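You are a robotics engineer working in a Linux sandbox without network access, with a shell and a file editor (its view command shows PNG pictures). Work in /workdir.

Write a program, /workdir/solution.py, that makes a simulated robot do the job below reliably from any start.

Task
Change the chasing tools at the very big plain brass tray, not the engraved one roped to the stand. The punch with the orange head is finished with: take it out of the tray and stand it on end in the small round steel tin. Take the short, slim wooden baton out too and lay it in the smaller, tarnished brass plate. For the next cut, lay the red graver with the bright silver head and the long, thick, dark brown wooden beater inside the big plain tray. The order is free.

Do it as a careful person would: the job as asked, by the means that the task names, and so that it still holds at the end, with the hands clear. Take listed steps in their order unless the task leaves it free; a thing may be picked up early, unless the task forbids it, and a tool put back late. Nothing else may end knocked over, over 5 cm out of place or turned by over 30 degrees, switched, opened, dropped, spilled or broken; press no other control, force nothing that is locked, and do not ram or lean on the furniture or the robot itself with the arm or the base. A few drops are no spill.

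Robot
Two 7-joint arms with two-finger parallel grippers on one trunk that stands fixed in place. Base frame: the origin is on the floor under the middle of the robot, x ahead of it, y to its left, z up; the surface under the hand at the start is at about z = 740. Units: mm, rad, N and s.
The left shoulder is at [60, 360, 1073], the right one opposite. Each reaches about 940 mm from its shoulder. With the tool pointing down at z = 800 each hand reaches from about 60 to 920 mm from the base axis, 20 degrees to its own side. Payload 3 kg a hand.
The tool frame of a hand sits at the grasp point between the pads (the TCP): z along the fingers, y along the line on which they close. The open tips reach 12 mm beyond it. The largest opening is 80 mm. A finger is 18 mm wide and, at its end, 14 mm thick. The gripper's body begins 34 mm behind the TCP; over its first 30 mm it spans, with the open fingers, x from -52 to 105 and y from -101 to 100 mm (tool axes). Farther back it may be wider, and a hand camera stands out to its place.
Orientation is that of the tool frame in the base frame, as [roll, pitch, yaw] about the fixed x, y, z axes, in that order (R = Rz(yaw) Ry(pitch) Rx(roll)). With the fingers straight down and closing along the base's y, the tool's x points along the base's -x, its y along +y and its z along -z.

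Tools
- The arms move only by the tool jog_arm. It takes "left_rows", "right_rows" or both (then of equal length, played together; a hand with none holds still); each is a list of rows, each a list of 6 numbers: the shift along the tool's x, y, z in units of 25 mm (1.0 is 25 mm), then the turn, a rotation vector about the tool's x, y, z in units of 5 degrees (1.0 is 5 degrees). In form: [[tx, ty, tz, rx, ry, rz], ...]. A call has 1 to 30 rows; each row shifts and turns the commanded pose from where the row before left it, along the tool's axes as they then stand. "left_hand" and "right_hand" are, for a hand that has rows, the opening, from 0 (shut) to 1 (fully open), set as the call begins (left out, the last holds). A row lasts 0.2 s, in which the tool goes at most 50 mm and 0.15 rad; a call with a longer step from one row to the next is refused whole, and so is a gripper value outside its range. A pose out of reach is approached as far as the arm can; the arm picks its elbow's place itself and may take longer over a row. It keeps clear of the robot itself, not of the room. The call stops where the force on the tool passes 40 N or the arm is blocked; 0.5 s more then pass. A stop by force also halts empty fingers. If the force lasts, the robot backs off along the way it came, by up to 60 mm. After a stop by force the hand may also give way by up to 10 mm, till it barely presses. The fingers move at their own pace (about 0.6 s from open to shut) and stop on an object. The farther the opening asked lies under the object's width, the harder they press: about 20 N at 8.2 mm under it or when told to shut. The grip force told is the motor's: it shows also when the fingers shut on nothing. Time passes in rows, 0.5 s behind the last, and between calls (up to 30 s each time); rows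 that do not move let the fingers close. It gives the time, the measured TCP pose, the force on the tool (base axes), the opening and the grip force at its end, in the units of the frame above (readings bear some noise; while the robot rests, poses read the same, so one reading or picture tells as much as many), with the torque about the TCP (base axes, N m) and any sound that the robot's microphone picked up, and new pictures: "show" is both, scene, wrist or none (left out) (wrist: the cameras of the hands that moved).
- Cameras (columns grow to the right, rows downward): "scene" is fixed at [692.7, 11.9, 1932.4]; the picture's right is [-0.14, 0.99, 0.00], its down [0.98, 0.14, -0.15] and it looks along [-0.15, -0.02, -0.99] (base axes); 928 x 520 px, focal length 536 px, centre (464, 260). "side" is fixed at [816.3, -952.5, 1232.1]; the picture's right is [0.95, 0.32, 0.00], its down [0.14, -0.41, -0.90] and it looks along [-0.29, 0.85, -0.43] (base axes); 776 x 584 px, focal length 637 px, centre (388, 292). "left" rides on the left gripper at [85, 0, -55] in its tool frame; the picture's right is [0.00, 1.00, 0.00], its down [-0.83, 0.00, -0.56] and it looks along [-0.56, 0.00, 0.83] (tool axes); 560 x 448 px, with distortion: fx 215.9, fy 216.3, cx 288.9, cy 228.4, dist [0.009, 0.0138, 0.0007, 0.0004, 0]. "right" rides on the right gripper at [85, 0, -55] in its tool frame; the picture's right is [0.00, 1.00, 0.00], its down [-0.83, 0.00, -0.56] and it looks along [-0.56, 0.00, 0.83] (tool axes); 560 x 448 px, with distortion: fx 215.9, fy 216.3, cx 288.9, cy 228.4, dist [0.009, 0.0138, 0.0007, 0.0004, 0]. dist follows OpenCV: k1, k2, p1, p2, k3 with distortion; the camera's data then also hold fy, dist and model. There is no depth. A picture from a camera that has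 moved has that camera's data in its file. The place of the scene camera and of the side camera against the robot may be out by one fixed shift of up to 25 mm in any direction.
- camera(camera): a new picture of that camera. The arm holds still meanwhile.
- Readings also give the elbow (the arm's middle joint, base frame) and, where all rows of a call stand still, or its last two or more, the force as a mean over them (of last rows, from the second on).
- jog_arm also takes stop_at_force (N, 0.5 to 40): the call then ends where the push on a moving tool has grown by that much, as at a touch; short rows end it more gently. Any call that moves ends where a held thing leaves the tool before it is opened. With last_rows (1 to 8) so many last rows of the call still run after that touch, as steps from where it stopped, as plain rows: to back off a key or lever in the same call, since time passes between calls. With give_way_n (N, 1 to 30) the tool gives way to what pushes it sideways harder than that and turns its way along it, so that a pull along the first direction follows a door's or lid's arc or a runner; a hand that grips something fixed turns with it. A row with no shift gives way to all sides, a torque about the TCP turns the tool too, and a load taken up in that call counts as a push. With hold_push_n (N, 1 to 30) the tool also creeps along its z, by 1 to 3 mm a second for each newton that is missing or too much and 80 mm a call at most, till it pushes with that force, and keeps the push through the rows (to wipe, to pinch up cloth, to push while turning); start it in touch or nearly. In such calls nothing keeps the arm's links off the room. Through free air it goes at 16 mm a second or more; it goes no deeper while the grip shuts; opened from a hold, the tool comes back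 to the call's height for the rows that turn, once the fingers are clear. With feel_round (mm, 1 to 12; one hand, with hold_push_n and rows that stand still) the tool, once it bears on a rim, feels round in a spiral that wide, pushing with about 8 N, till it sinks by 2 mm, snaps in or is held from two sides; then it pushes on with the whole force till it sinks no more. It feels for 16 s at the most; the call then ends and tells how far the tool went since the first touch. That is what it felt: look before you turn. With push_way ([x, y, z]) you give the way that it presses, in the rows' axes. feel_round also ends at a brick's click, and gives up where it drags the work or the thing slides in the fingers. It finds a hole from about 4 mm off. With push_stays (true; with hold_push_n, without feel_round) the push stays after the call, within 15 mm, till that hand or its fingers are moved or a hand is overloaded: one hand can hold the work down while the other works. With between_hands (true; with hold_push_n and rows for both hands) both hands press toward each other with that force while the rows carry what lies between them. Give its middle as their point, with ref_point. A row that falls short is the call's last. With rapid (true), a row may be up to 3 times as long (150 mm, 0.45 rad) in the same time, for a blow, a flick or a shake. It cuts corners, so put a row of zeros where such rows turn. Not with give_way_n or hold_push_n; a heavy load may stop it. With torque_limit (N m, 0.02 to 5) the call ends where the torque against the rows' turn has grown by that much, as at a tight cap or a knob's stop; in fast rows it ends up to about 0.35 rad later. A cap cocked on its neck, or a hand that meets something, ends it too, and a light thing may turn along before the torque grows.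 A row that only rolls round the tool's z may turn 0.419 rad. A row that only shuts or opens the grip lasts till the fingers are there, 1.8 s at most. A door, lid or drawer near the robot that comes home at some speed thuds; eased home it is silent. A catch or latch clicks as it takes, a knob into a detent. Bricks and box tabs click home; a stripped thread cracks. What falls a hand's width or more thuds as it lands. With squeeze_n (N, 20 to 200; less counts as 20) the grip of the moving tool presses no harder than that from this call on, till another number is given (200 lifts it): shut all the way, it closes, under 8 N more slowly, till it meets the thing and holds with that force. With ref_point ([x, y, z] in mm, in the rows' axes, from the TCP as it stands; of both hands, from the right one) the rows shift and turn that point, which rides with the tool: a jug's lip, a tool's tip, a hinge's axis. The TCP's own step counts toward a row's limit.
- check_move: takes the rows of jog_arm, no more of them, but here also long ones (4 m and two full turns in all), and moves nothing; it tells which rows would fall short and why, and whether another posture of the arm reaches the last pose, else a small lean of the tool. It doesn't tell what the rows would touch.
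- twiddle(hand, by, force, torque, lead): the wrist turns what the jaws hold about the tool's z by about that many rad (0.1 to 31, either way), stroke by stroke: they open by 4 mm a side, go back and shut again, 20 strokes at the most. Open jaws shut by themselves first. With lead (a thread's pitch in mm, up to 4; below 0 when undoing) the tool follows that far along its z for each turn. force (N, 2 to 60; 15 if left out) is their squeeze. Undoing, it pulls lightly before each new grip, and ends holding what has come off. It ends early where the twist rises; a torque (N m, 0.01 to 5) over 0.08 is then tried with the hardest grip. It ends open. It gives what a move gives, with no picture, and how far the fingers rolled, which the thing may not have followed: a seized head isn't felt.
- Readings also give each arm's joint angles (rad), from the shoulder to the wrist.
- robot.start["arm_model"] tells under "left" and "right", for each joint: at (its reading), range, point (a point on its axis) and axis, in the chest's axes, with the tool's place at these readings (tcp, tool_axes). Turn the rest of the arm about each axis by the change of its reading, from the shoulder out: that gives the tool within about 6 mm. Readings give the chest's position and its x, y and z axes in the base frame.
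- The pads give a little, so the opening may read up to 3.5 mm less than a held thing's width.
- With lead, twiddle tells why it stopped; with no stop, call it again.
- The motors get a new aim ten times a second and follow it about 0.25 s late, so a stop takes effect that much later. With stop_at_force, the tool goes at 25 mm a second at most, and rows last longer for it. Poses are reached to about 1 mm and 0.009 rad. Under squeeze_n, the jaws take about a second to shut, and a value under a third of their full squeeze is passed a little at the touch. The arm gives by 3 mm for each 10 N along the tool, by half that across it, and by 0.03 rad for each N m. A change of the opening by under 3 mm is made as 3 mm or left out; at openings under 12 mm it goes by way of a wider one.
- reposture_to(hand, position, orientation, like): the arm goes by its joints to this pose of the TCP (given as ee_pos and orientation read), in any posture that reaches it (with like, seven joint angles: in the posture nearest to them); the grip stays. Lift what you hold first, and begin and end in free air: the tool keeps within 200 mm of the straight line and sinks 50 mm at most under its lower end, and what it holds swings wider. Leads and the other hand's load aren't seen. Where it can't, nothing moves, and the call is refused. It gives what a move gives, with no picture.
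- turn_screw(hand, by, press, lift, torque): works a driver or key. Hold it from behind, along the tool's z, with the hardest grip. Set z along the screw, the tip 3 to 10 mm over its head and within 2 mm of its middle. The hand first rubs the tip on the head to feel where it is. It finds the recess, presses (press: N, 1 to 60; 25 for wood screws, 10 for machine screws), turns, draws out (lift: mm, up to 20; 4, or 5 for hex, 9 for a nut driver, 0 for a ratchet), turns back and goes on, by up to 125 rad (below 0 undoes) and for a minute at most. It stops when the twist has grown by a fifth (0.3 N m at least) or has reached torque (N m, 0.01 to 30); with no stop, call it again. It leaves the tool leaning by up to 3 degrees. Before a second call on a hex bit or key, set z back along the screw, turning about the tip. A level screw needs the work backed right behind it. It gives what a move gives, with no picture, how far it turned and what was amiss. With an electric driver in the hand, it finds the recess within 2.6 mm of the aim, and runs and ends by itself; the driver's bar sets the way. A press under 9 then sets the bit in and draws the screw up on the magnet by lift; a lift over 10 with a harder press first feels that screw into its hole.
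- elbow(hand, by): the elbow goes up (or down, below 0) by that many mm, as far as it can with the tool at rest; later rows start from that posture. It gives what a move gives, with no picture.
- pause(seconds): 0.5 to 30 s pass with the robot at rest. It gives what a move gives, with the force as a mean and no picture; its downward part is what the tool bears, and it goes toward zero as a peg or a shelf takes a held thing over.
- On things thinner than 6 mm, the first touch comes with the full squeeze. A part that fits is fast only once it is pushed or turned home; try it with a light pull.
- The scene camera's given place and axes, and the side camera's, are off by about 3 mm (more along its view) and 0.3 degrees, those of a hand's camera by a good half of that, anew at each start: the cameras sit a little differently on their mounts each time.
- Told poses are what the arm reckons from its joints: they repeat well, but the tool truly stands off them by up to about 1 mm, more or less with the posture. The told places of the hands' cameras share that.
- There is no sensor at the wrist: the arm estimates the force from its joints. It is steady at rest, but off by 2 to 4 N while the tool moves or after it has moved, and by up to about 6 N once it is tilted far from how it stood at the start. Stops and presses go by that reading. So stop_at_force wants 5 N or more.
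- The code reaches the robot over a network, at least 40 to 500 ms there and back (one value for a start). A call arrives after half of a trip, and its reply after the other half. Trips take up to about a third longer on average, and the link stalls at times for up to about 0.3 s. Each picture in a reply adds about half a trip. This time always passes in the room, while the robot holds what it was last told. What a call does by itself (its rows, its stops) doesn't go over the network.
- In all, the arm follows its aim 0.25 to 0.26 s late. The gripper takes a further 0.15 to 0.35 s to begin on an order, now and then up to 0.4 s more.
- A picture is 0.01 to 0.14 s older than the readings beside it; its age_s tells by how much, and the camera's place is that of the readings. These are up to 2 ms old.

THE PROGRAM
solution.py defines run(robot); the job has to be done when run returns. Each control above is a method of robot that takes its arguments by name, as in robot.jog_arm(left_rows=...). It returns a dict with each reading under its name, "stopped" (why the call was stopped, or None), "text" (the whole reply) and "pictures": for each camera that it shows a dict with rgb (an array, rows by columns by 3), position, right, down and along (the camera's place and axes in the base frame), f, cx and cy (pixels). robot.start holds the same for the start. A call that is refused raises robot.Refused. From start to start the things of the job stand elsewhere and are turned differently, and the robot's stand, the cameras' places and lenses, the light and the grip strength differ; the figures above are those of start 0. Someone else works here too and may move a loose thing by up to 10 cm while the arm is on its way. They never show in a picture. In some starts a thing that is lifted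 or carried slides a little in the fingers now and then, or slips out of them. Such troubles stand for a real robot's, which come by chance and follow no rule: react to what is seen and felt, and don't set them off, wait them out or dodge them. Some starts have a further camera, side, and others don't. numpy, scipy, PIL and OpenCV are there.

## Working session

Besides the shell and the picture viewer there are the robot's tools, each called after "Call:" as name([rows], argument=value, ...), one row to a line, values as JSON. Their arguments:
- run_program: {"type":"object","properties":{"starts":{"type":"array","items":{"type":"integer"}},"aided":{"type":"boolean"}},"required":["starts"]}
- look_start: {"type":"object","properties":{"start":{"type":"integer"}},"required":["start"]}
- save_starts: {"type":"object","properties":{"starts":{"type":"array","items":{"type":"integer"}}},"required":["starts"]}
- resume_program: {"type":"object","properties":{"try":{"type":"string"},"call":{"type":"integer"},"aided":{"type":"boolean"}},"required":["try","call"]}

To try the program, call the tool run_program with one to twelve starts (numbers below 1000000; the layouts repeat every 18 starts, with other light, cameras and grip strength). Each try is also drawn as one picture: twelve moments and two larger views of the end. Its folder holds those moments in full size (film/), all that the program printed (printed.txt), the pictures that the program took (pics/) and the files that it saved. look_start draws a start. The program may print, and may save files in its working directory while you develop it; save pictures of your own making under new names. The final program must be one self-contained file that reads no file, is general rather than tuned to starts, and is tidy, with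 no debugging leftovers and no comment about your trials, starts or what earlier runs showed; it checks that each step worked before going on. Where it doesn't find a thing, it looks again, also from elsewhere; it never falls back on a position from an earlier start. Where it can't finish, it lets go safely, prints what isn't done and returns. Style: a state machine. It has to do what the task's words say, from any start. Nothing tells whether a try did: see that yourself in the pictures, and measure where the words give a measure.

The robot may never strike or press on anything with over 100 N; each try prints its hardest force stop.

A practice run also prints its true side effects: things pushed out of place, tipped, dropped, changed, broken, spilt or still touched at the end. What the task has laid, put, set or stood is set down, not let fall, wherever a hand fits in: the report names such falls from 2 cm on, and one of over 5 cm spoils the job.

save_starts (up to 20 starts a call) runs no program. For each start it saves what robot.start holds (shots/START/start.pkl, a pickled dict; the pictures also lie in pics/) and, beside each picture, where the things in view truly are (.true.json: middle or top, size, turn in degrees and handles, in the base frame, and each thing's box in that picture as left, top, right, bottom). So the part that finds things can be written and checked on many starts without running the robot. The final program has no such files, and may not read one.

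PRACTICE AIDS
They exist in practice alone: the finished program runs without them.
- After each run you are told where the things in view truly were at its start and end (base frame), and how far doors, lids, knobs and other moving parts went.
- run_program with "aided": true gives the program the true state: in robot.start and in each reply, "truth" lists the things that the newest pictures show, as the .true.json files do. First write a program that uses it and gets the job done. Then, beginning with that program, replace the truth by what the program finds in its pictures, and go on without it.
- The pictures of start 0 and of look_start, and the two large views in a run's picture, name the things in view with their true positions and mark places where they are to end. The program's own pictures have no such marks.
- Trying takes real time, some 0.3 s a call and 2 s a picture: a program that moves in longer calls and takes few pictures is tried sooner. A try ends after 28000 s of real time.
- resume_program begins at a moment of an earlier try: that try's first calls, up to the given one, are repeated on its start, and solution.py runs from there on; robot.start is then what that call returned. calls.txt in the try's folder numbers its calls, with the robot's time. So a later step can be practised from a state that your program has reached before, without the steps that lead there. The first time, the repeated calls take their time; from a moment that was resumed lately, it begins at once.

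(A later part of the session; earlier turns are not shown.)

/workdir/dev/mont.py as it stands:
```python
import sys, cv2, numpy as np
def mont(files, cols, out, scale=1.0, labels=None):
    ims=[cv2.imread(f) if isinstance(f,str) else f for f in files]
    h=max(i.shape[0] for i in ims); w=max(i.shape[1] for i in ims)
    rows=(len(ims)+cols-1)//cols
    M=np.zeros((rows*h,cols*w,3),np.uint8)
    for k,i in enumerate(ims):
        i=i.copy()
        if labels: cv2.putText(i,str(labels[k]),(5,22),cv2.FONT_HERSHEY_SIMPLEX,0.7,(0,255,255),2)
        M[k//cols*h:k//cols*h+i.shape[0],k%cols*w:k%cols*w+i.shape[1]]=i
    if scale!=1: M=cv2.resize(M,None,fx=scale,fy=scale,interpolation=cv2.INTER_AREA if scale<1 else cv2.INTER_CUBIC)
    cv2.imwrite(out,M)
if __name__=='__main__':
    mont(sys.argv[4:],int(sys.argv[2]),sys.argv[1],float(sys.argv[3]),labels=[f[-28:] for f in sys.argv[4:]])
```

```bash
cd /workdir && cat src/e_job.py
```

```text
# ------------------------------------------------------------------- the job

class State(enum.Enum):
    SURVEY = enum.auto()
    CHOOSE = enum.auto()
    APPROACH = enum.auto()
    GRASP = enum.auto()
    CARRY = enum.auto()
    AIM = enum.auto()
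    SET_DOWN = enum.auto()
    CONFIRM = enum.auto()
    CHECK_STANCE = enum.auto()
    RESCUE = enum.auto()
    RECOVER = enum.auto()
    FINISH = enum.auto()
    END = enum.auto()


LOAD_HEIGHT = 865.0         # of the underside of what is carried
MAX_TRIES = 7               # for each rod
MAX_TROUBLES = 16
PLAIN_FIT = 1.1             # a sighting from afar that needs no close look
EXPECTED_FIT = 0.85         # enough where the thing was last seen or put
FAINT_FIT = 0.7             # still worth a close look
# Where the hands' cameras look over the bench from: hand, x, y, yaw, pitch.
SURVEYS = (
    (("left", 440, 380, 0, -15), ("left", 560, 140, 0, -5),
     ("right", 440, -340, 0, -15), ("right", 600, -80, 0, -5)),
    (("left", 580, 420, -30, -15), ("left", 420, 60, 20, -20),
     ("right", 560, -400, 30, -15), ("right", 440, -60, -20, -20)),
)


class Job:
    """The state machine: each state's method does its step, checks it and returns the next state."""

    def __init__(self, robot):
        self.robot = robot
        self.arms = {hand: Arm(robot, hand) for hand in HANDS}
        self.casts = {hand: colour_cast(robot.start["pictures"][hand]) for hand in HANDS}
        self.bench = Bench()
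        self.planner = Planner(self.arms, self.bench)
        self.surveyed = False           # nothing has been touched since the last survey
        self.laid = set()               # the rods set down at home by a hand; the punch once it is seen upright
        self.tries = dict.fromkeys(RODS, 0)
        self.troubles = 0
        self.rod = self.plan = self.hold = None

    def run(self):
        state = State.SURVEY
        while state is not State.END:
            try:
                state = getattr(self, state.name.lower())()
            except (Trouble, self.robot.Refused) as trouble:
                print(f"{state.name}: {trouble}")
                self.troubles += 1
                state = State.RECOVER if self.troubles < MAX_TROUBLES + 4 else State.END
        for rod in RODS:
            if not self.is_done(rod):
                print(f"Not done: the {rod.name} is not seen to be properly in the {rod.home.name}.")

    # ---- helpers

    @property
    def arm(self):
        return self.arms[self.plan.grasp.hand]

    def is_done(self, rod):
        return rod in self.laid and self.bench.is_home(rod)

    def park(self, arm):
        arm.travel(Pose(np.array([230.0, 650.0 * arm.side, 1100.0]), 55.0 * arm.side))

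    def make_way(self, hand):
        self.park(self.arms["left" if hand == "right" else "right"])

    def look(self, arm):
        picture = self.robot.camera(camera=arm.hand)["pictures"][arm.hand]
        return View(picture, self.casts[arm.hand], arm.pose, arm.opening)

    def look_from(self, hand, pose):
        self.make_way(hand)
        self.arms[hand].travel(pose)
        return self.look(self.arms[hand])

    def look_closely(self, point):
        """A view from straight over a point of the bench, or None if no hand gets there."""
        arms = sorted(self.arms.values(), key=lambda arm: apart(point, arm.model.shoulder))
        for turn, arm in itertools.product((0, 180, 90, -90), arms):
            pose = arm.model.unwound(Pose(point, arm.model.azimuth(point) + turn, -25))
            pose = pose.moved(point + 260 * UP - pose.to_base(CAMERA))
            if arm.model.posture(pose) is not None:
                return self.look_from(arm.hand, pose)
        return None

    def seek(self, thing, views):
        """Where a survey's views show the thing, or None; doubtful places get a close look."""
        best = Sighting(1.0, None)
        for sighting in sightings(thing, views, self.bench):
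            best = max(best, sighting)
            if best.fit < PLAIN_FIT and sighting.fit > FAINT_FIT and (view := self.look_closely(sighting.spot.at)):
                best = max([best, *sightings(thing, [view], self.bench, sighting.spot)])
        return best.spot

    def find(self, thing, view, slack=0.0):
        """Look for a thing near its last place and note a shift of more than the slack; returns whether it is seen."""
        known = self.bench[thing]
        for sighting in sightings(thing, [view.past(self.hold) if self.hold else view], self.bench, known):
            shift = apart(sighting.spot.at, known.at)
            if sighting.fit > (EXPECTED_FIT if shift < 20 else 1):
                if shift >= slack:
                    self.bench.shift(thing, sighting.spot)
                return True
        return False

    def misses(self, vessel, view, share, exact=False):
        """Whether the view should show that share of the vessel, and does not."""
        expected = share_in_view(vessel, view.past(self.hold) if self.hold else view, self.bench[vessel])
        return expected > share and not self.find(vessel, view, 0.0 if exact else 6 + vessel.radius / 10)

    def follow(self, rod, view):
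        """Follow the rod and the vessels that are well in view; returns whether they are all there."""
        lost = [self.misses(vessel, view, 0.7) for vessel in VESSELS if vessel in self.bench]
        return self.find(rod, view) and not any(lost)

    def is_holding(self):
        width = self.hold.rod.width(self.hold.grasp.along)
        return 0.45 * width < self.arm.opening < 1.25 * width + 4

    def check_hold(self):
        if not self.is_holding():
            raise Trouble(f"the {self.rod.name} has slipped out")

    def replan_put(self):
        put = self.planner.put(self.hold, self.plan.put.yaw)
        if put is None:
            raise Trouble(f"there is no way to set the {self.rod.name} down")
        self.plan.put = put

    def over(self, pose):
        """The pose raised so that the held rod passes over everything."""
        ends = pose.to_base(self.hold.point(np.array([-0.5, 0.5]) * self.rod.length))
        lowest = min(ends[:, 2].min() - max(self.rod.heights) / 2, pose.to_base(HAND_BODY)[:, 2].min())
        return pose.moved((LOAD_HEIGHT - lowest) * UP)

    def aside(self, pose):
        """The pose drawn sideways toward the shoulder, for a look past the fingers."""
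        across = heading(pose.yaw + 90)
        inward = np.sign(across @ (self.arm.model.shoulder - pose.at))
        return self.arm.model.within_reach(pose.moved(60 * inward * across))

    def lookout(self, height):
        """A pose that high over the take, shifted along the rod till the camera shows both its ends."""
        rod, take, ahead, poses = self.rod, self.plan.take, heading(self.plan.take.yaw), []
        for pitch in (take.pitch, take.pitch - 10):
            pose = replace(take, pitch=pitch).moved(height * UP)
            eye = pose.to_base(CAMERA) - self.bench[rod].at - max(rod.heights) * UP
            nearest, farthest = eye @ ahead + eye[2] * np.tan(np.radians(np.minimum(pitch + FIELD_OF_VIEW, 80)))
            poses.append(pose.moved(min(max(0.0, rod.length / 2 - farthest), -rod.length / 2 - nearest) * ahead))
        return self.arm.model.within_reach(min(poses, key=self.arm.model.overreach))

    def sink(self, goal, near, relief):
        """Go down past the goal, slowly near it, till something touches, and ease off; returns the height left."""
        arm = self.arm
        if not arm.feel(goal.moved(near * UP), 5.0):
            arm.feel(goal.moved(-(near + 3) * UP), 1.0)
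        left = arm.pose.at[2] - goal.at[2]
        arm.move(arm.pose.moved(relief * UP))
        return left

    def let_go(self):
        """Open the fingers and draw the hand back."""
        arm, hold = self.arm, self.hold
        in_tin = self.bench.vessel_at(arm.aim.at) is TIN
        arm.grip(max(arm.opening, hold.rod.width(hold.grasp.along)) + (5 if in_tin else 16))
        self.hold = None
        arm.move(arm.aim.moved(50 * (unit(UP - arm.aim.axes[:, 2]) if in_tin else UP)), step=15)

    # ---- states

    def survey(self):
        """Look over the whole bench, and again from elsewhere if something is missing."""
        for stations in SURVEYS:
            views = [self.look_from(hand, Pose(np.array([x, y, 1100.0]), yaw, pitch))
                     for hand, x, y, yaw, pitch in stations]
            if stations is SURVEYS[0]:
                self.bench.clear()
            for thing in VESSELS + RODS:
                if thing not in self.bench and (spot := self.seek(thing, views)):
                    self.bench[thing] = spot
            if len(self.bench) == len(VESSELS + RODS):
                break
        punch = self.bench.get(PUNCH)
        if self.planner.repose is None and punch and self.bench.vessel_at(punch.at) is TRAY:
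            self.planner.repose = punch.yaw
        self.surveyed = True
        return State.CHOOSE

    def choose(self):
        """Plan for the next rod that is not yet set down at home; with none left, look the bench over."""
        for rod in RODS:
            known = rod in self.bench and rod.home in self.bench
            if not known or self.is_done(rod) or self.tries[rod] >= MAX_TRIES:
                continue
            in_tin = self.bench[rod].on_end
            self.rod, self.plan = rod, None if in_tin else self.planner.plan(rod)
            if in_tin or self.plan:
                self.surveyed = False
                self.tries[rod] += 1
                return State.CHECK_STANCE if in_tin else State.APPROACH
        return State.FINISH if self.surveyed else State.SURVEY

    def approach(self):
        """Come down over the rod, looking at it on the way and following it."""
        for look in range(4):
            before, arm = self.plan, self.arm
            self.make_way(arm.hand)
            hover = self.lookout(max(80, min(130, 0.6 * self.rod.length))) if look else self.aside(self.lookout(190))
            if look and apart(arm.aim.at, hover.at) < 90 and abs(arm.aim.yaw - hover.yaw) < 50:
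                arm.move(hover)
            else:
                arm.travel(hover)
            if not self.follow(self.rod, self.look(arm)):
                print(f"The {self.rod.name} or a vessel is not where it was.")
                return State.SURVEY
            plan = self.planner.plan(self.rod, before)
            if plan is None:
                return State.SURVEY
            self.plan = plan
            if look and self.arm is arm and not plan.take.differs(before.take, 20, 0.3):
                return State.GRASP
        return State.CHOOSE

    def grasp(self):
        """Feel down round the rod, shut the fingers on it and lift it."""
        rod, arm, grasp, take = self.rod, self.arm, self.plan.grasp, self.plan.take
        arm.move(take.moved((rod.heights[1] + 30) * UP), step=20, opening=grasp.opening(rod))
        if self.sink(take, near=6, relief=1.0) > 8:
            raise Trouble(f"the fingers met something over the {rod.name}")
        arm.grip(0)
        self.hold = Hold.of(rod, grasp, self.bench[rod])
        self.laid.discard(rod)
        if not self.is_holding():
            raise Trouble(f"the fingers missed the {rod.name}")
        arm.move(arm.aim.moved(25 * UP), step=8)
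        self.check_hold()
        return State.CARRY

    def carry(self):
        """Lift the rod over everything and take it to its place."""
        arm, put = self.arm, self.plan.put
        arm.move(self.over(arm.aim), step=20)
        if self.rod is BEATER and apart(arm.aim.at, put.at) > 150:
            # The long load leaves and enters the open bench lengthwise, clear of what stands at the back.
            for pose in [self.over(pose) for pose in (arm.aim, put) if self.bench.vessel_at(pose.at) is None]:
                back = heading(pose.yaw)
                arm.move(pose.moved(170 * back * np.sign(back @ (arm.model.shoulder - pose.at))), step=25)
        self.check_hold()
        return State.SET_DOWN if self.plan.stage else State.AIM

    def aim(self):
        """Look at the vessel once more, and at how the punch sits in the fingers, till the place is settled."""
        rod, arm, plan, taken = self.rod, self.arm, self.plan, self.hold
        for _ in range(4):
            before = plan.put
            lookout = self.over(self.aside(replace(before, pitch=0)) if rod is PUNCH else before)
            for rise in (0, 110):
                arm.move(arm.model.within_reach(lookout.moved(rise * UP)), step=25)
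                self.check_hold()
                if not self.misses(rod.home, self.look(arm), 1.2 * PATTERNS[rod.home].glimpse, exact=rod is PUNCH):
                    break
            else:
                raise Trouble(f"the {rod.home.name} is not where it was")
            self.replan_put()
            if rod is PUNCH:
                before = plan.put
                arm.move(self.over(before), step=25)
                self.check_hold()
                view = self.look(arm)
                self.hold = inspect_punch(taken, view) or taken
                if self.hold is taken:
                    raise Trouble("the punch sits badly in the fingers")
                if self.misses(TIN, view, 0.42):
                    continue
                self.replan_put()
            if not plan.put.differs(before, 25, 0.3):
                return State.SET_DOWN
        raise Trouble(f"the {rod.home.name} does not stay put")

    def set_down(self):
        """Lower the rod until it bears on its place, then let go."""
        rod, arm, plan = self.rod, self.arm, self.plan
        standing = rod is PUNCH and not plan.stage
        arm.move(self.over(plan.put), step=25)
        if not standing:
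            arm.move(plan.put.moved(45 * UP), step=20)
        left = self.sink(plan.put, near=12, relief=1.8)
        self.check_hold()
        if left > 20:
            raise Trouble(f"the {rod.name} met something over its place")
        lying = self.bench.rest(arm.pose.to_base(self.hold.middle), arm.pose.yaw - plan.grasp.flip)
        self.let_go()
        if standing:
            self.bench[rod] = Spot(self.bench[TIN].at, on_end=True)
            return State.CHECK_STANCE
        self.bench[rod] = lying
        if not plan.stage:
            self.laid.add(rod)
        return State.CONFIRM

    def confirm(self):
        """See that the rod has stayed where it was put."""
        arm, rod = self.arm, self.rod
        arm.move(arm.raised(arm.aim), opening=Arm.FULL_OPENING)
        seen = self.follow(rod, self.look(arm))
        as_planned = self.plan.put is not self.plan.take and (self.plan.stage or self.bench.is_home(rod))
        return State.CHOOSE if seen and as_planned else State.SURVEY

    def check_stance(self):
        """Look straight down into the tin: the punch has to be there, and upright."""
        view = self.look_closely(self.bench[TIN].at)
        if view is None or not self.find(TIN, view) or not stands_in_tin([view], self.bench[TIN]):
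            return State.SURVEY
        if apart(view.position, self.bench[TIN].at) > 15:
            return State.CHOOSE
        slant = slant_in_tin(view, self.bench[TIN])
        if slant is None:
            self.laid.add(PUNCH)
            return State.CHOOSE
        print("The punch has slipped aslant in the tin.")
        self.plan = self.planner.rescue(slant)
        if self.plan and self.tries[PUNCH] < MAX_TRIES - 3:
            return State.RESCUE
        self.tries[PUNCH] = MAX_TRIES
        return State.CHOOSE

    def rescue(self):
        """Feel into the tin with the fingers nearly shut and lift the punch out, to stand it anew."""
        arm, plan = self.arm, self.plan
        back = -50 * plan.take.axes[:, 2]
        self.make_way(arm.hand)
        arm.travel(plan.take.moved(back))
        arm.grip(TIN_OPENING)
        for aside in (0, 3, -3):
            take = plan.take.moved(aside * heading(plan.take.yaw + 90))
            arm.move(take.moved(back), step=10)
            arm.feel(take, 2.0)
            if arm.pose.at[2] < take.at[2] + 5:
                arm.grip(0)
                self.hold = Hold.of(PUNCH, plan.grasp, plan.stage)
                break
        if self.hold and self.is_holding():
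            arm.move(arm.aim.moved(70 * UP), step=8)
            return State.CARRY
        self.hold = None
        arm.move(arm.aim.moved(back), step=10, opening=TIN_OPENING)
        raise Trouble("the fingers missed the punch in the tin")

    def recover(self):
        """Lay a held rod back where it came from, or failing that on what is under it; then start afresh."""
        for arm in self.arms.values():
            arm.aim = arm.pose
        if self.plan and not self.surveyed:
            self.planner.setbacks[self.rod, self.plan.grasp.hand, self.plan.grasp.flip] += 1
        if self.hold:
            arm = self.arm
            arm.jog([arm.aim] * 3)
            if self.is_holding() and self.plan.put is not self.plan.take:
                self.plan = replace(self.plan, put=self.plan.take, stage=self.bench[self.rod])
                return State.CARRY
            if self.is_holding():
                arm.feel(arm.aim.at_height(TABLE + 10), 5.0)
            self.let_go()
        return State.SURVEY if self.troubles < MAX_TROUBLES else State.FINISH

    def finish(self):
        for arm in self.arms.values():
            self.park(arm)
        return State.END


def run(robot):
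    Job(robot).run()
```

```bash
cd /workdir && cat src/b_arm.py; ls runs/066_start173395 runs/066_start173395/pics | head -120; cat runs/066_start173395/calls.txt | cut -c1-150 | head -30
```

```text
# ------------------------------------------------------------------ the arms

MAX_ROWS = 30


@dataclass
class Pose:
    """A pose of the TCP.

    With pitch and roll at 0 the fingers point down and the hand's camera looks
    toward yaw.  Pitch swings the fingers toward yaw, roll swings them to its left.
    """
    at: np.ndarray
    yaw: float
    pitch: float = 0.0
    roll: float = 0.0

    @property
    def axes(self):
        turn = Rotation.from_euler("ZXY", [self.yaw, self.roll, -self.pitch], degrees=True)
        return turn.as_matrix() * [-1, 1, -1]

    def moved(self, shift):
        return replace(self, at=self.at + shift)

    def at_height(self, height):
        return self.moved((height - self.at[2]) * UP)

    def toward(self, other, share):
        mine = np.array([*self.at, self.yaw, self.pitch, self.roll])
        blend = mine + share * (np.array([*other.at, other.yaw, other.pitch, other.roll]) - mine)
        return Pose(blend[:3], *blend[3:])

    def differs(self, other, shift=0.1, turn=0.002):
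        return np.linalg.norm(self.at - other.at) > shift or np.abs(self.axes - other.axes).max() > turn

    def to_base(self, points):
        return self.at + np.asarray(points) @ self.axes.T


def box_points(xs, ys, zs, spacing=8.0):
    """Points on the surface of a box."""
    grids = [np.linspace(a, b, max(2, int(np.ceil(abs(b - a) / spacing)) + 1)) for a, b in (xs, ys, zs)]
    points = np.stack(np.meshgrid(*grids), -1).reshape(-1, 3)
    return points[np.any([np.isin(points[:, k], grid[[0, -1]]) for k, grid in enumerate(grids)], axis=0)]


HAND_BODY = np.vstack([
    box_points((-20, 20), (-96, 96), (-44, -35)),           # palm
    box_points((-26, 26), (-102, 102), (-70, -45), 12),
    box_points((-32, 32), (-102, 102), (-110, -70), 16),
    box_points((-52, -26), (-17, 17), (-88, -44), 12),      # block opposite the camera
    box_points((-45, 45), (-45, 45), (-170, -110), 20),     # wrist
    [(x, y, z) for y in (-14, 0, 14)                        # camera and its stalk
     for x, z in ((78, -66), (89, -58), (100, -50), (107, -60), (113, -70), (92, -88), (55, -78))],
])
CAMERA = np.array([85.0, 0.0, -55.0])
FIELD_OF_VIEW = np.array([-8.0, 68.0])      # of the camera, from the way that the fingers point
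FINGER_TIP = 12.0
FINGER_HALF_WIDTH = 9.0


def finger_points(opening):
    inner = opening / 2
    one = np.vstack([box_points((-9, 9), (inner, inner + 14), (-10, FINGER_TIP), 6),
                     box_points((-10, 10), (inner + 8, inner + 26), (-34, -20), 8)])
    return np.vstack([one, one * [1, -1, 1]])


def tip_depth(pose, opening):
    """How far the fingers reach below the TCP."""
    corner = (FINGER_HALF_WIDTH, opening / 2 + 14, FINGER_TIP)
    return float(np.abs(pose.axes[2]) @ corner)


class Kinematics:
    """Tells whether an arm takes a pose at ease, with its elbow up."""
    STRETCH = 711.0     # shoulder to wrist
    MARGIN = 0.09       # rad, from the joints' ends
    STRAIGHT_ELBOW = 0.55

    def __init__(self, model, chest):
        self.rest = np.array(model["at"])
        self.limits = np.array(model["range"])
        self.points = np.array(model["point"]) + chest
        self.axes = unit(np.array(model["axis"]))
        self.tcp = np.array(model["tcp"]) + chest
        self.tool = Rotation.from_matrix(np.array(model["tool_axes"]).T).as_matrix()
        self.shoulder = self.points[0]
        wrist = (self.tcp - self.points[5]) @ self.tool
        self.wrist_back, self.wrist_aside = wrist[2], np.hypot(*wrist[:2])

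    def azimuth(self, point):
        return bearing(point - self.shoulder)

    def spin(self, point, yaw):
        """The last joint's angle with the hand upright at this point and yaw."""
        turned = yaw - bearing(-self.tool[:, 0]) - self.azimuth(point) + self.azimuth(self.tcp)
        return self.rest[6] + np.sign(self.axes[6, 2]) * np.radians(turned)

    def unwound(self, pose, spin=None):
        """The same pose, with the yaw that puts the last joint nearest this angle, or the middle of its range."""
        spin = self.limits[6].mean() if spin is None else spin
        yaws = [wrap(pose.yaw) + turns for turns in (-360, 0, 360)]
        return replace(pose, yaw=min(yaws, key=lambda yaw: abs(self.spin(pose.at, yaw) - spin)))

    def overreach(self, pose):
        """By how much the pose is too far from the shoulder."""
        along = pose.axes[:, 2]
        flange = pose.at - self.wrist_back * along - self.shoulder
        stretch = np.hypot(flange @ along, np.linalg.norm(np.cross(flange, along)) - self.wrist_aside)
        return max(0.0, stretch - self.STRETCH)

    def within_reach(self, pose):
        return pose.moved(-self.overreach(pose) * heading(self.azimuth(pose.at)))

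    def forward(self, joints):
        turn, shift, points, axes = np.eye(3), np.zeros(3), [], []
        for point, axis, angle in zip(self.points, self.axes, joints - self.rest):
            points.append(turn @ point + shift)
            axes.append(turn @ axis)
            joint = cv2.Rodrigues(axis * angle)[0]
            shift, turn = shift + turn @ (point - joint @ point), turn @ joint
        return turn @ self.tcp + shift, turn @ self.tool, np.array(points), np.array(axes)

    def posture(self, pose):
        """The joints' angles for the pose, or None if the arm does not take it at ease."""
        low, high = (self.limits + [self.MARGIN, -self.MARGIN]).T
        joints = self.rest.copy()
        joints[0] += np.sign(self.axes[0, 2]) * np.radians(self.azimuth(pose.at) - self.azimuth(self.tcp))
        joints[6] = self.spin(pose.at, pose.yaw)
        if self.overreach(pose) or not low[6] < joints[6] < high[6]:
            return None
        upright = Pose(pose.at - self.wrist_back * (pose.axes[:, 2] + UP), pose.yaw)
        freedom = np.array([1, 1, 0.3, 1, 1, 1, 1])
        for share in np.clip(np.arange(-3, 22) / 8, 0, 1):
            aim = upright.toward(pose, share)
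            tcp, tool, points, axes = self.forward(joints)
            error = np.r_[(aim.at - tcp) / 300, cv2.Rodrigues(aim.axes @ tool.T)[0].ravel()]
            if share == 1 and np.linalg.norm(error) < 2e-3:
                at_ease = np.all((joints > low) & (joints < high)) and abs(joints[4]) < 2.0 and joints[5] > 0.05
                return joints if at_ease else None
            jacobian = np.vstack([np.cross(axes, tcp - points).T / 300, axes.T]) * freedom
            step = freedom * (jacobian.T @ np.linalg.solve(jacobian @ jacobian.T + 1e-3 * np.eye(6), error))
            joints += step / max(1.0, np.abs(step).max() / 0.4)
            joints[3] = max(joints[3], self.STRAIGHT_ELBOW)
        return None


class Trouble(Exception):
    """A step has not gone as planned."""


class Arm:
    """Moves one hand and keeps track of the commanded pose."""
    FULL_OPENING = 80.0
    CLEAR_HEIGHT = 940.0        # of the TCP: an empty hand passes over the things of the job
    SWING_HEIGHT = 1030.0       # and swings round the shoulder at this height, within this radius
    SWING_RADIUS = 610.0

    def __init__(self, robot, hand):
        self.robot, self.hand = robot, hand
        self.side = 1 if hand == "left" else -1
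        self.reading = robot.start
        self.model = Kinematics(robot.start["arm_model"][hand], np.array(robot.start["chest position"]))
        self.aim = self.pose

    @property
    def pose(self):
        axes = Rotation.from_euler("xyz", self.reading[self.hand + "_orientation"]).as_matrix()
        yaw, roll, pitch = Rotation.from_matrix(axes * [-1, 1, -1]).as_euler("ZXY", degrees=True)
        pose = Pose(np.array(self.reading[self.hand + "_ee_pos"]), yaw, -pitch, roll)
        return self.model.unwound(pose, self.reading[self.hand + "_joint angles"][6])

    @property
    def opening(self):
        return self.reading[self.hand + "_grip_width"]

    def jog(self, poses, opening=None, **options):
        """Play the poses as rows; returns why the call was stopped, or None."""
        if opening is not None:
            options[self.hand + "_hand"] = float(np.clip(opening / self.FULL_OPENING, 0, 1))
        rows = []
        for start, goal in zip([self.aim, *poses], poses):
            turn = Rotation.from_matrix(start.axes.T @ goal.axes).as_rotvec(degrees=True)
            rows.append([*map(float, (goal.at - start.at) @ start.axes / 25), *map(float, turn / 5)])
        self.reading = self.robot.jog_arm(**{self.hand + "_rows": rows}, **options)
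        arrived = not self.reading["stopped"] and not self.pose.differs(poses[-1], 3.0, 0.025)
        self.aim = poses[-1] if arrived else self.pose
        return self.reading["stopped"]

    def arc(self, goal, step):
        """Poses from here to the goal round the shoulder, a step apart at the most, easing in and out."""
        start, shoulder = self.aim, self.model.shoulder
        radii = apart([start.at, goal.at], shoulder)
        azimuths = np.array([self.model.azimuth(start.at), self.model.azimuth(goal.at)])
        way = np.linalg.norm([*np.diff(radii), *np.radians(np.diff(azimuths)) * radii.max(), goal.at[2] - start.at[2]])
        turn = np.hypot(goal.yaw - start.yaw, abs(goal.pitch - start.pitch) + abs(goal.roll - start.roll))
        count = int(np.ceil(max(way / step, turn / min(7.5, step / 4)))) + 1
        speed = np.minimum(np.minimum(np.arange(1, count + 1), np.arange(count, 0, -1)), 2)
        poses = []
        for share in np.cumsum(speed) / speed.sum():
            pose = start.toward(goal, share)
            at = shoulder + np.interp(share, (0, 1), radii) * heading(np.interp(share, (0, 1), azimuths))
            poses.append(replace(pose, at=at).at_height(pose.at[2]))
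        return poses

    def move(self, goal, step=45.0, opening=None):
        """Go to the goal through free air and check the arrival."""
        for _ in range(5):
            poses = self.arc(goal, step)
            if len(poses) > MAX_ROWS:
                poses = self.arc(poses[min(len(poses) // 2, MAX_ROWS - 4)], step)
            stopped = self.jog(poses, opening)
            if stopped:
                raise Trouble(f"{self.hand} hand: {stopped}")
            if not self.aim.differs(goal):
                return
        raise Trouble(f"{self.hand} hand fell short of its goal")

    def raised(self, pose):
        return self.model.within_reach(pose.at_height(max(pose.at[2], self.CLEAR_HEIGHT)))

    def swung(self, pose):
        """The nearest pose from which the arm may swing freely."""
        outward = pose.at - self.model.shoulder
        excess = max(0.0, apart(pose.at, self.model.shoulder) - self.SWING_RADIUS)
        drawn = Pose(pose.at - excess * heading(bearing(outward)), pose.yaw, np.clip(pose.pitch, -20, 0))
        return drawn.at_height(max(pose.at[2], self.SWING_HEIGHT))

    def swing(self, goal):
        """Go to the goal by the joints; where the robot finds no such way, by rows."""
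        joints = self.model.posture(goal)
        try:
            self.reading = self.robot.reposture_to(
                hand=self.hand, position=goal.at.tolist(), like=None if joints is None else joints.tolist(),
                orientation=Rotation.from_matrix(goal.axes).as_euler("xyz").tolist())
        except self.robot.Refused:
            self.move(goal)
        if self.reading["stopped"] or self.pose.differs(goal, 3.0, 0.025):
            self.aim = self.pose
            raise Trouble(f"{self.hand} hand: {self.reading['stopped'] or 'fell short of its goal'}")
        self.aim = goal

    def travel(self, goal):
        """Take the empty hand over everything to the goal, with the arm in a fresh posture."""
        if not self.aim.differs(goal):
            return
        for leg in (self.raised(self.aim), self.swung(self.aim)):
            if leg.differs(self.aim, 5.0, 0.05):
                self.move(leg, opening=self.FULL_OPENING)
        self.swing(self.swung(goal))
        for leg in (self.raised(goal), goal):
            if leg.differs(self.aim):
                self.move(leg, opening=self.FULL_OPENING)

    def feel(self, goal, step):
        """Go toward the goal until something is touched; returns whether it was."""
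        count = int(np.clip(np.ceil(np.linalg.norm(goal.at - self.aim.at) / step), 1, MAX_ROWS))
        return bool(self.jog([self.aim.toward(goal, (k + 1) / count) for k in range(count)], stop_at_force=7))

    def grip(self, opening):
        """Set the opening and wait for the fingers."""
        self.jog([self.aim] * 6, opening)
runs/066_start173395:
calls.txt
film
film.png
pics
printed.txt
solution.py

runs/066_start173395/pics:
000_left.json
000_left.png
000_right.json
000_right.png
000_scene.json
000_scene.png
000_side.json
000_side.png
003_left.json
003_left.png
006_left.json
006_left.png
010_right.json
010_right.png
012_right.json
012_right.png
019_left.json
019_left.png
026_left.json
026_left.png
033_left.json
033_left.png
038_left.json
038_left.png
041_left.json
041_left.png
045_right.json
045_right.png
047_right.json
047_right.png
054_left.json
054_left.png
061_left.json
061_left.png
068_left.json
068_left.png
076_right.json
076_right.png
078_right.json
078_right.png
090_right.json
090_right.png
092_right.json
092_right.png
107_right.json
107_right.png
113_right.json
113_right.png
115_right.json
115_right.png
127_right.json
127_right.png
138_right.json
138_right.png
144_left.json
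144_left.png
146_left.json
146_left.png
156_left.json
156_left.png
165_left.json
165_left.png
169_left.json
169_left.png
171_left.json
171_left.png
174_right.json
174_right.png
176_right.json
176_right.png
182_left.json
182_left.png
188_left.json
188_left.png
195_left.json
195_left.png
201_left.json
201_left.png
208_left.json
208_left.png
212_left.json
212_left.png
214_left.json
214_left.png
218_right.json
218_right.png
220_right.json
220_right.png
225_left.json
225_left.png
232_left.json
232_left.png
237_left.json
237_left.png
240_left.json
240_left.png
243_left.json
243_left.png
246_right.json
246_right.png
248_right.json
248_right.png
254_left.json
254_left.png
260_left.json
260_left.png
266_left.json
266_left.png
273_left.json
273_left.png
277_left.json
1 2.7 s reposture_to
2 4.3 s reposture_to
3 4.4 s camera
4 6.1 s reposture_to
5 6.2 s camera
6 9.4 s reposture_to
7 11.9 s reposture_to
8 12.0 s camera
9 14.0 s reposture_to
10 14.1 s camera
11 27.4 s reposture_to
12 30.7 s reposture_to
13 31.9 s jog_arm
14 33.0 s jog_arm
15 33.1 s camera
16 34.6 s jog_arm
17 35.8 s jog_arm
18 37.9 s reposture_to
19 39.1 s jog_arm
20 40.1 s jog_arm
21 40.2 s camera
22 41.8 s jog_arm
23 43.0 s jog_arm
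24 44.0 s reposture_to
25 45.2 s jog_arm
26 46.2 s jog_arm
27 46.3 s camera
28 58.4 s jog_arm
29 59.6 s jog_arm
30 61.4 s reposture_to
```

```bash
cd /workdir && cat runs/066_start173395/pics/019_left.json; echo; cat dev/data.py | head -80; cat dev/aimpics.py | head -60; nproc; ls runs | wc -l
```

```text
{"position": [504.2, 125.2, 1010.9], "right": [0.4656, 0.8851, 0.0028], "down": [0.873, -0.4597, 0.163], "along": [0.1455, -0.0735, -0.9866], "f": 215.9, "cx": 288.9, "cy": 228.4, "fy": 216.3, "dist": [0.009, 0.0138, 0.0007, 0.0004, 0], "model": "radial", "age_s": 0.04}
import pickle,cv2,glob,numpy as np,sys
sys.path.insert(0,'dev')
def logs(pat='runs/*/log.pkl'):
    for f in sorted(glob.glob(pat)):
        try: L=pickle.load(open(f,'rb'))
        except Exception: continue
        for e in L: e['run']=f.split('/')[1]
        yield f.split('/')[1],L
def pic(e):
    p=dict(e['pic']); p['rgb']=cv2.imdecode(np.frombuffer(p['png'],np.uint8),1)[...,::-1].copy(); return p
def T(e,name):
    for t in e['truth']:
        if t['name']==name: return t
import sys
from vis import *
from mont import mont
ims=[];lab=[]
for run in sys.argv[2:]:
    L=next(logs(f'runs/{run}/log.pkl'))[1]
    I=[i for i,l in enumerate(L) if l['rod'] and sys.argv[1] in l['rod'] and l['state'] in('AIM',)]
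    for i in I[:1]:
        im=pic(L[i])['rgb'][...,::-1]
        ims.append(np.ascontiguousarray(im[:,130:450])); lab.append(run[9:]+' %.1f'%L[i]['opening'])
mont(ims,4,'v/m.png',1.0,lab)
2
204
```

```bash
cd /workdir && python3 dev/mont.py v/a.png 3 0.9 runs/066_start173395/pics/000_left.png runs/066_start173395/pics/006_left.png runs/066_start173395/pics/019_left.png runs/066_start173395/pics/000_right.png runs/066_start173395/pics/012_right.png runs/066_start173395/pics/026_left.png
```

```text
(no output)
```

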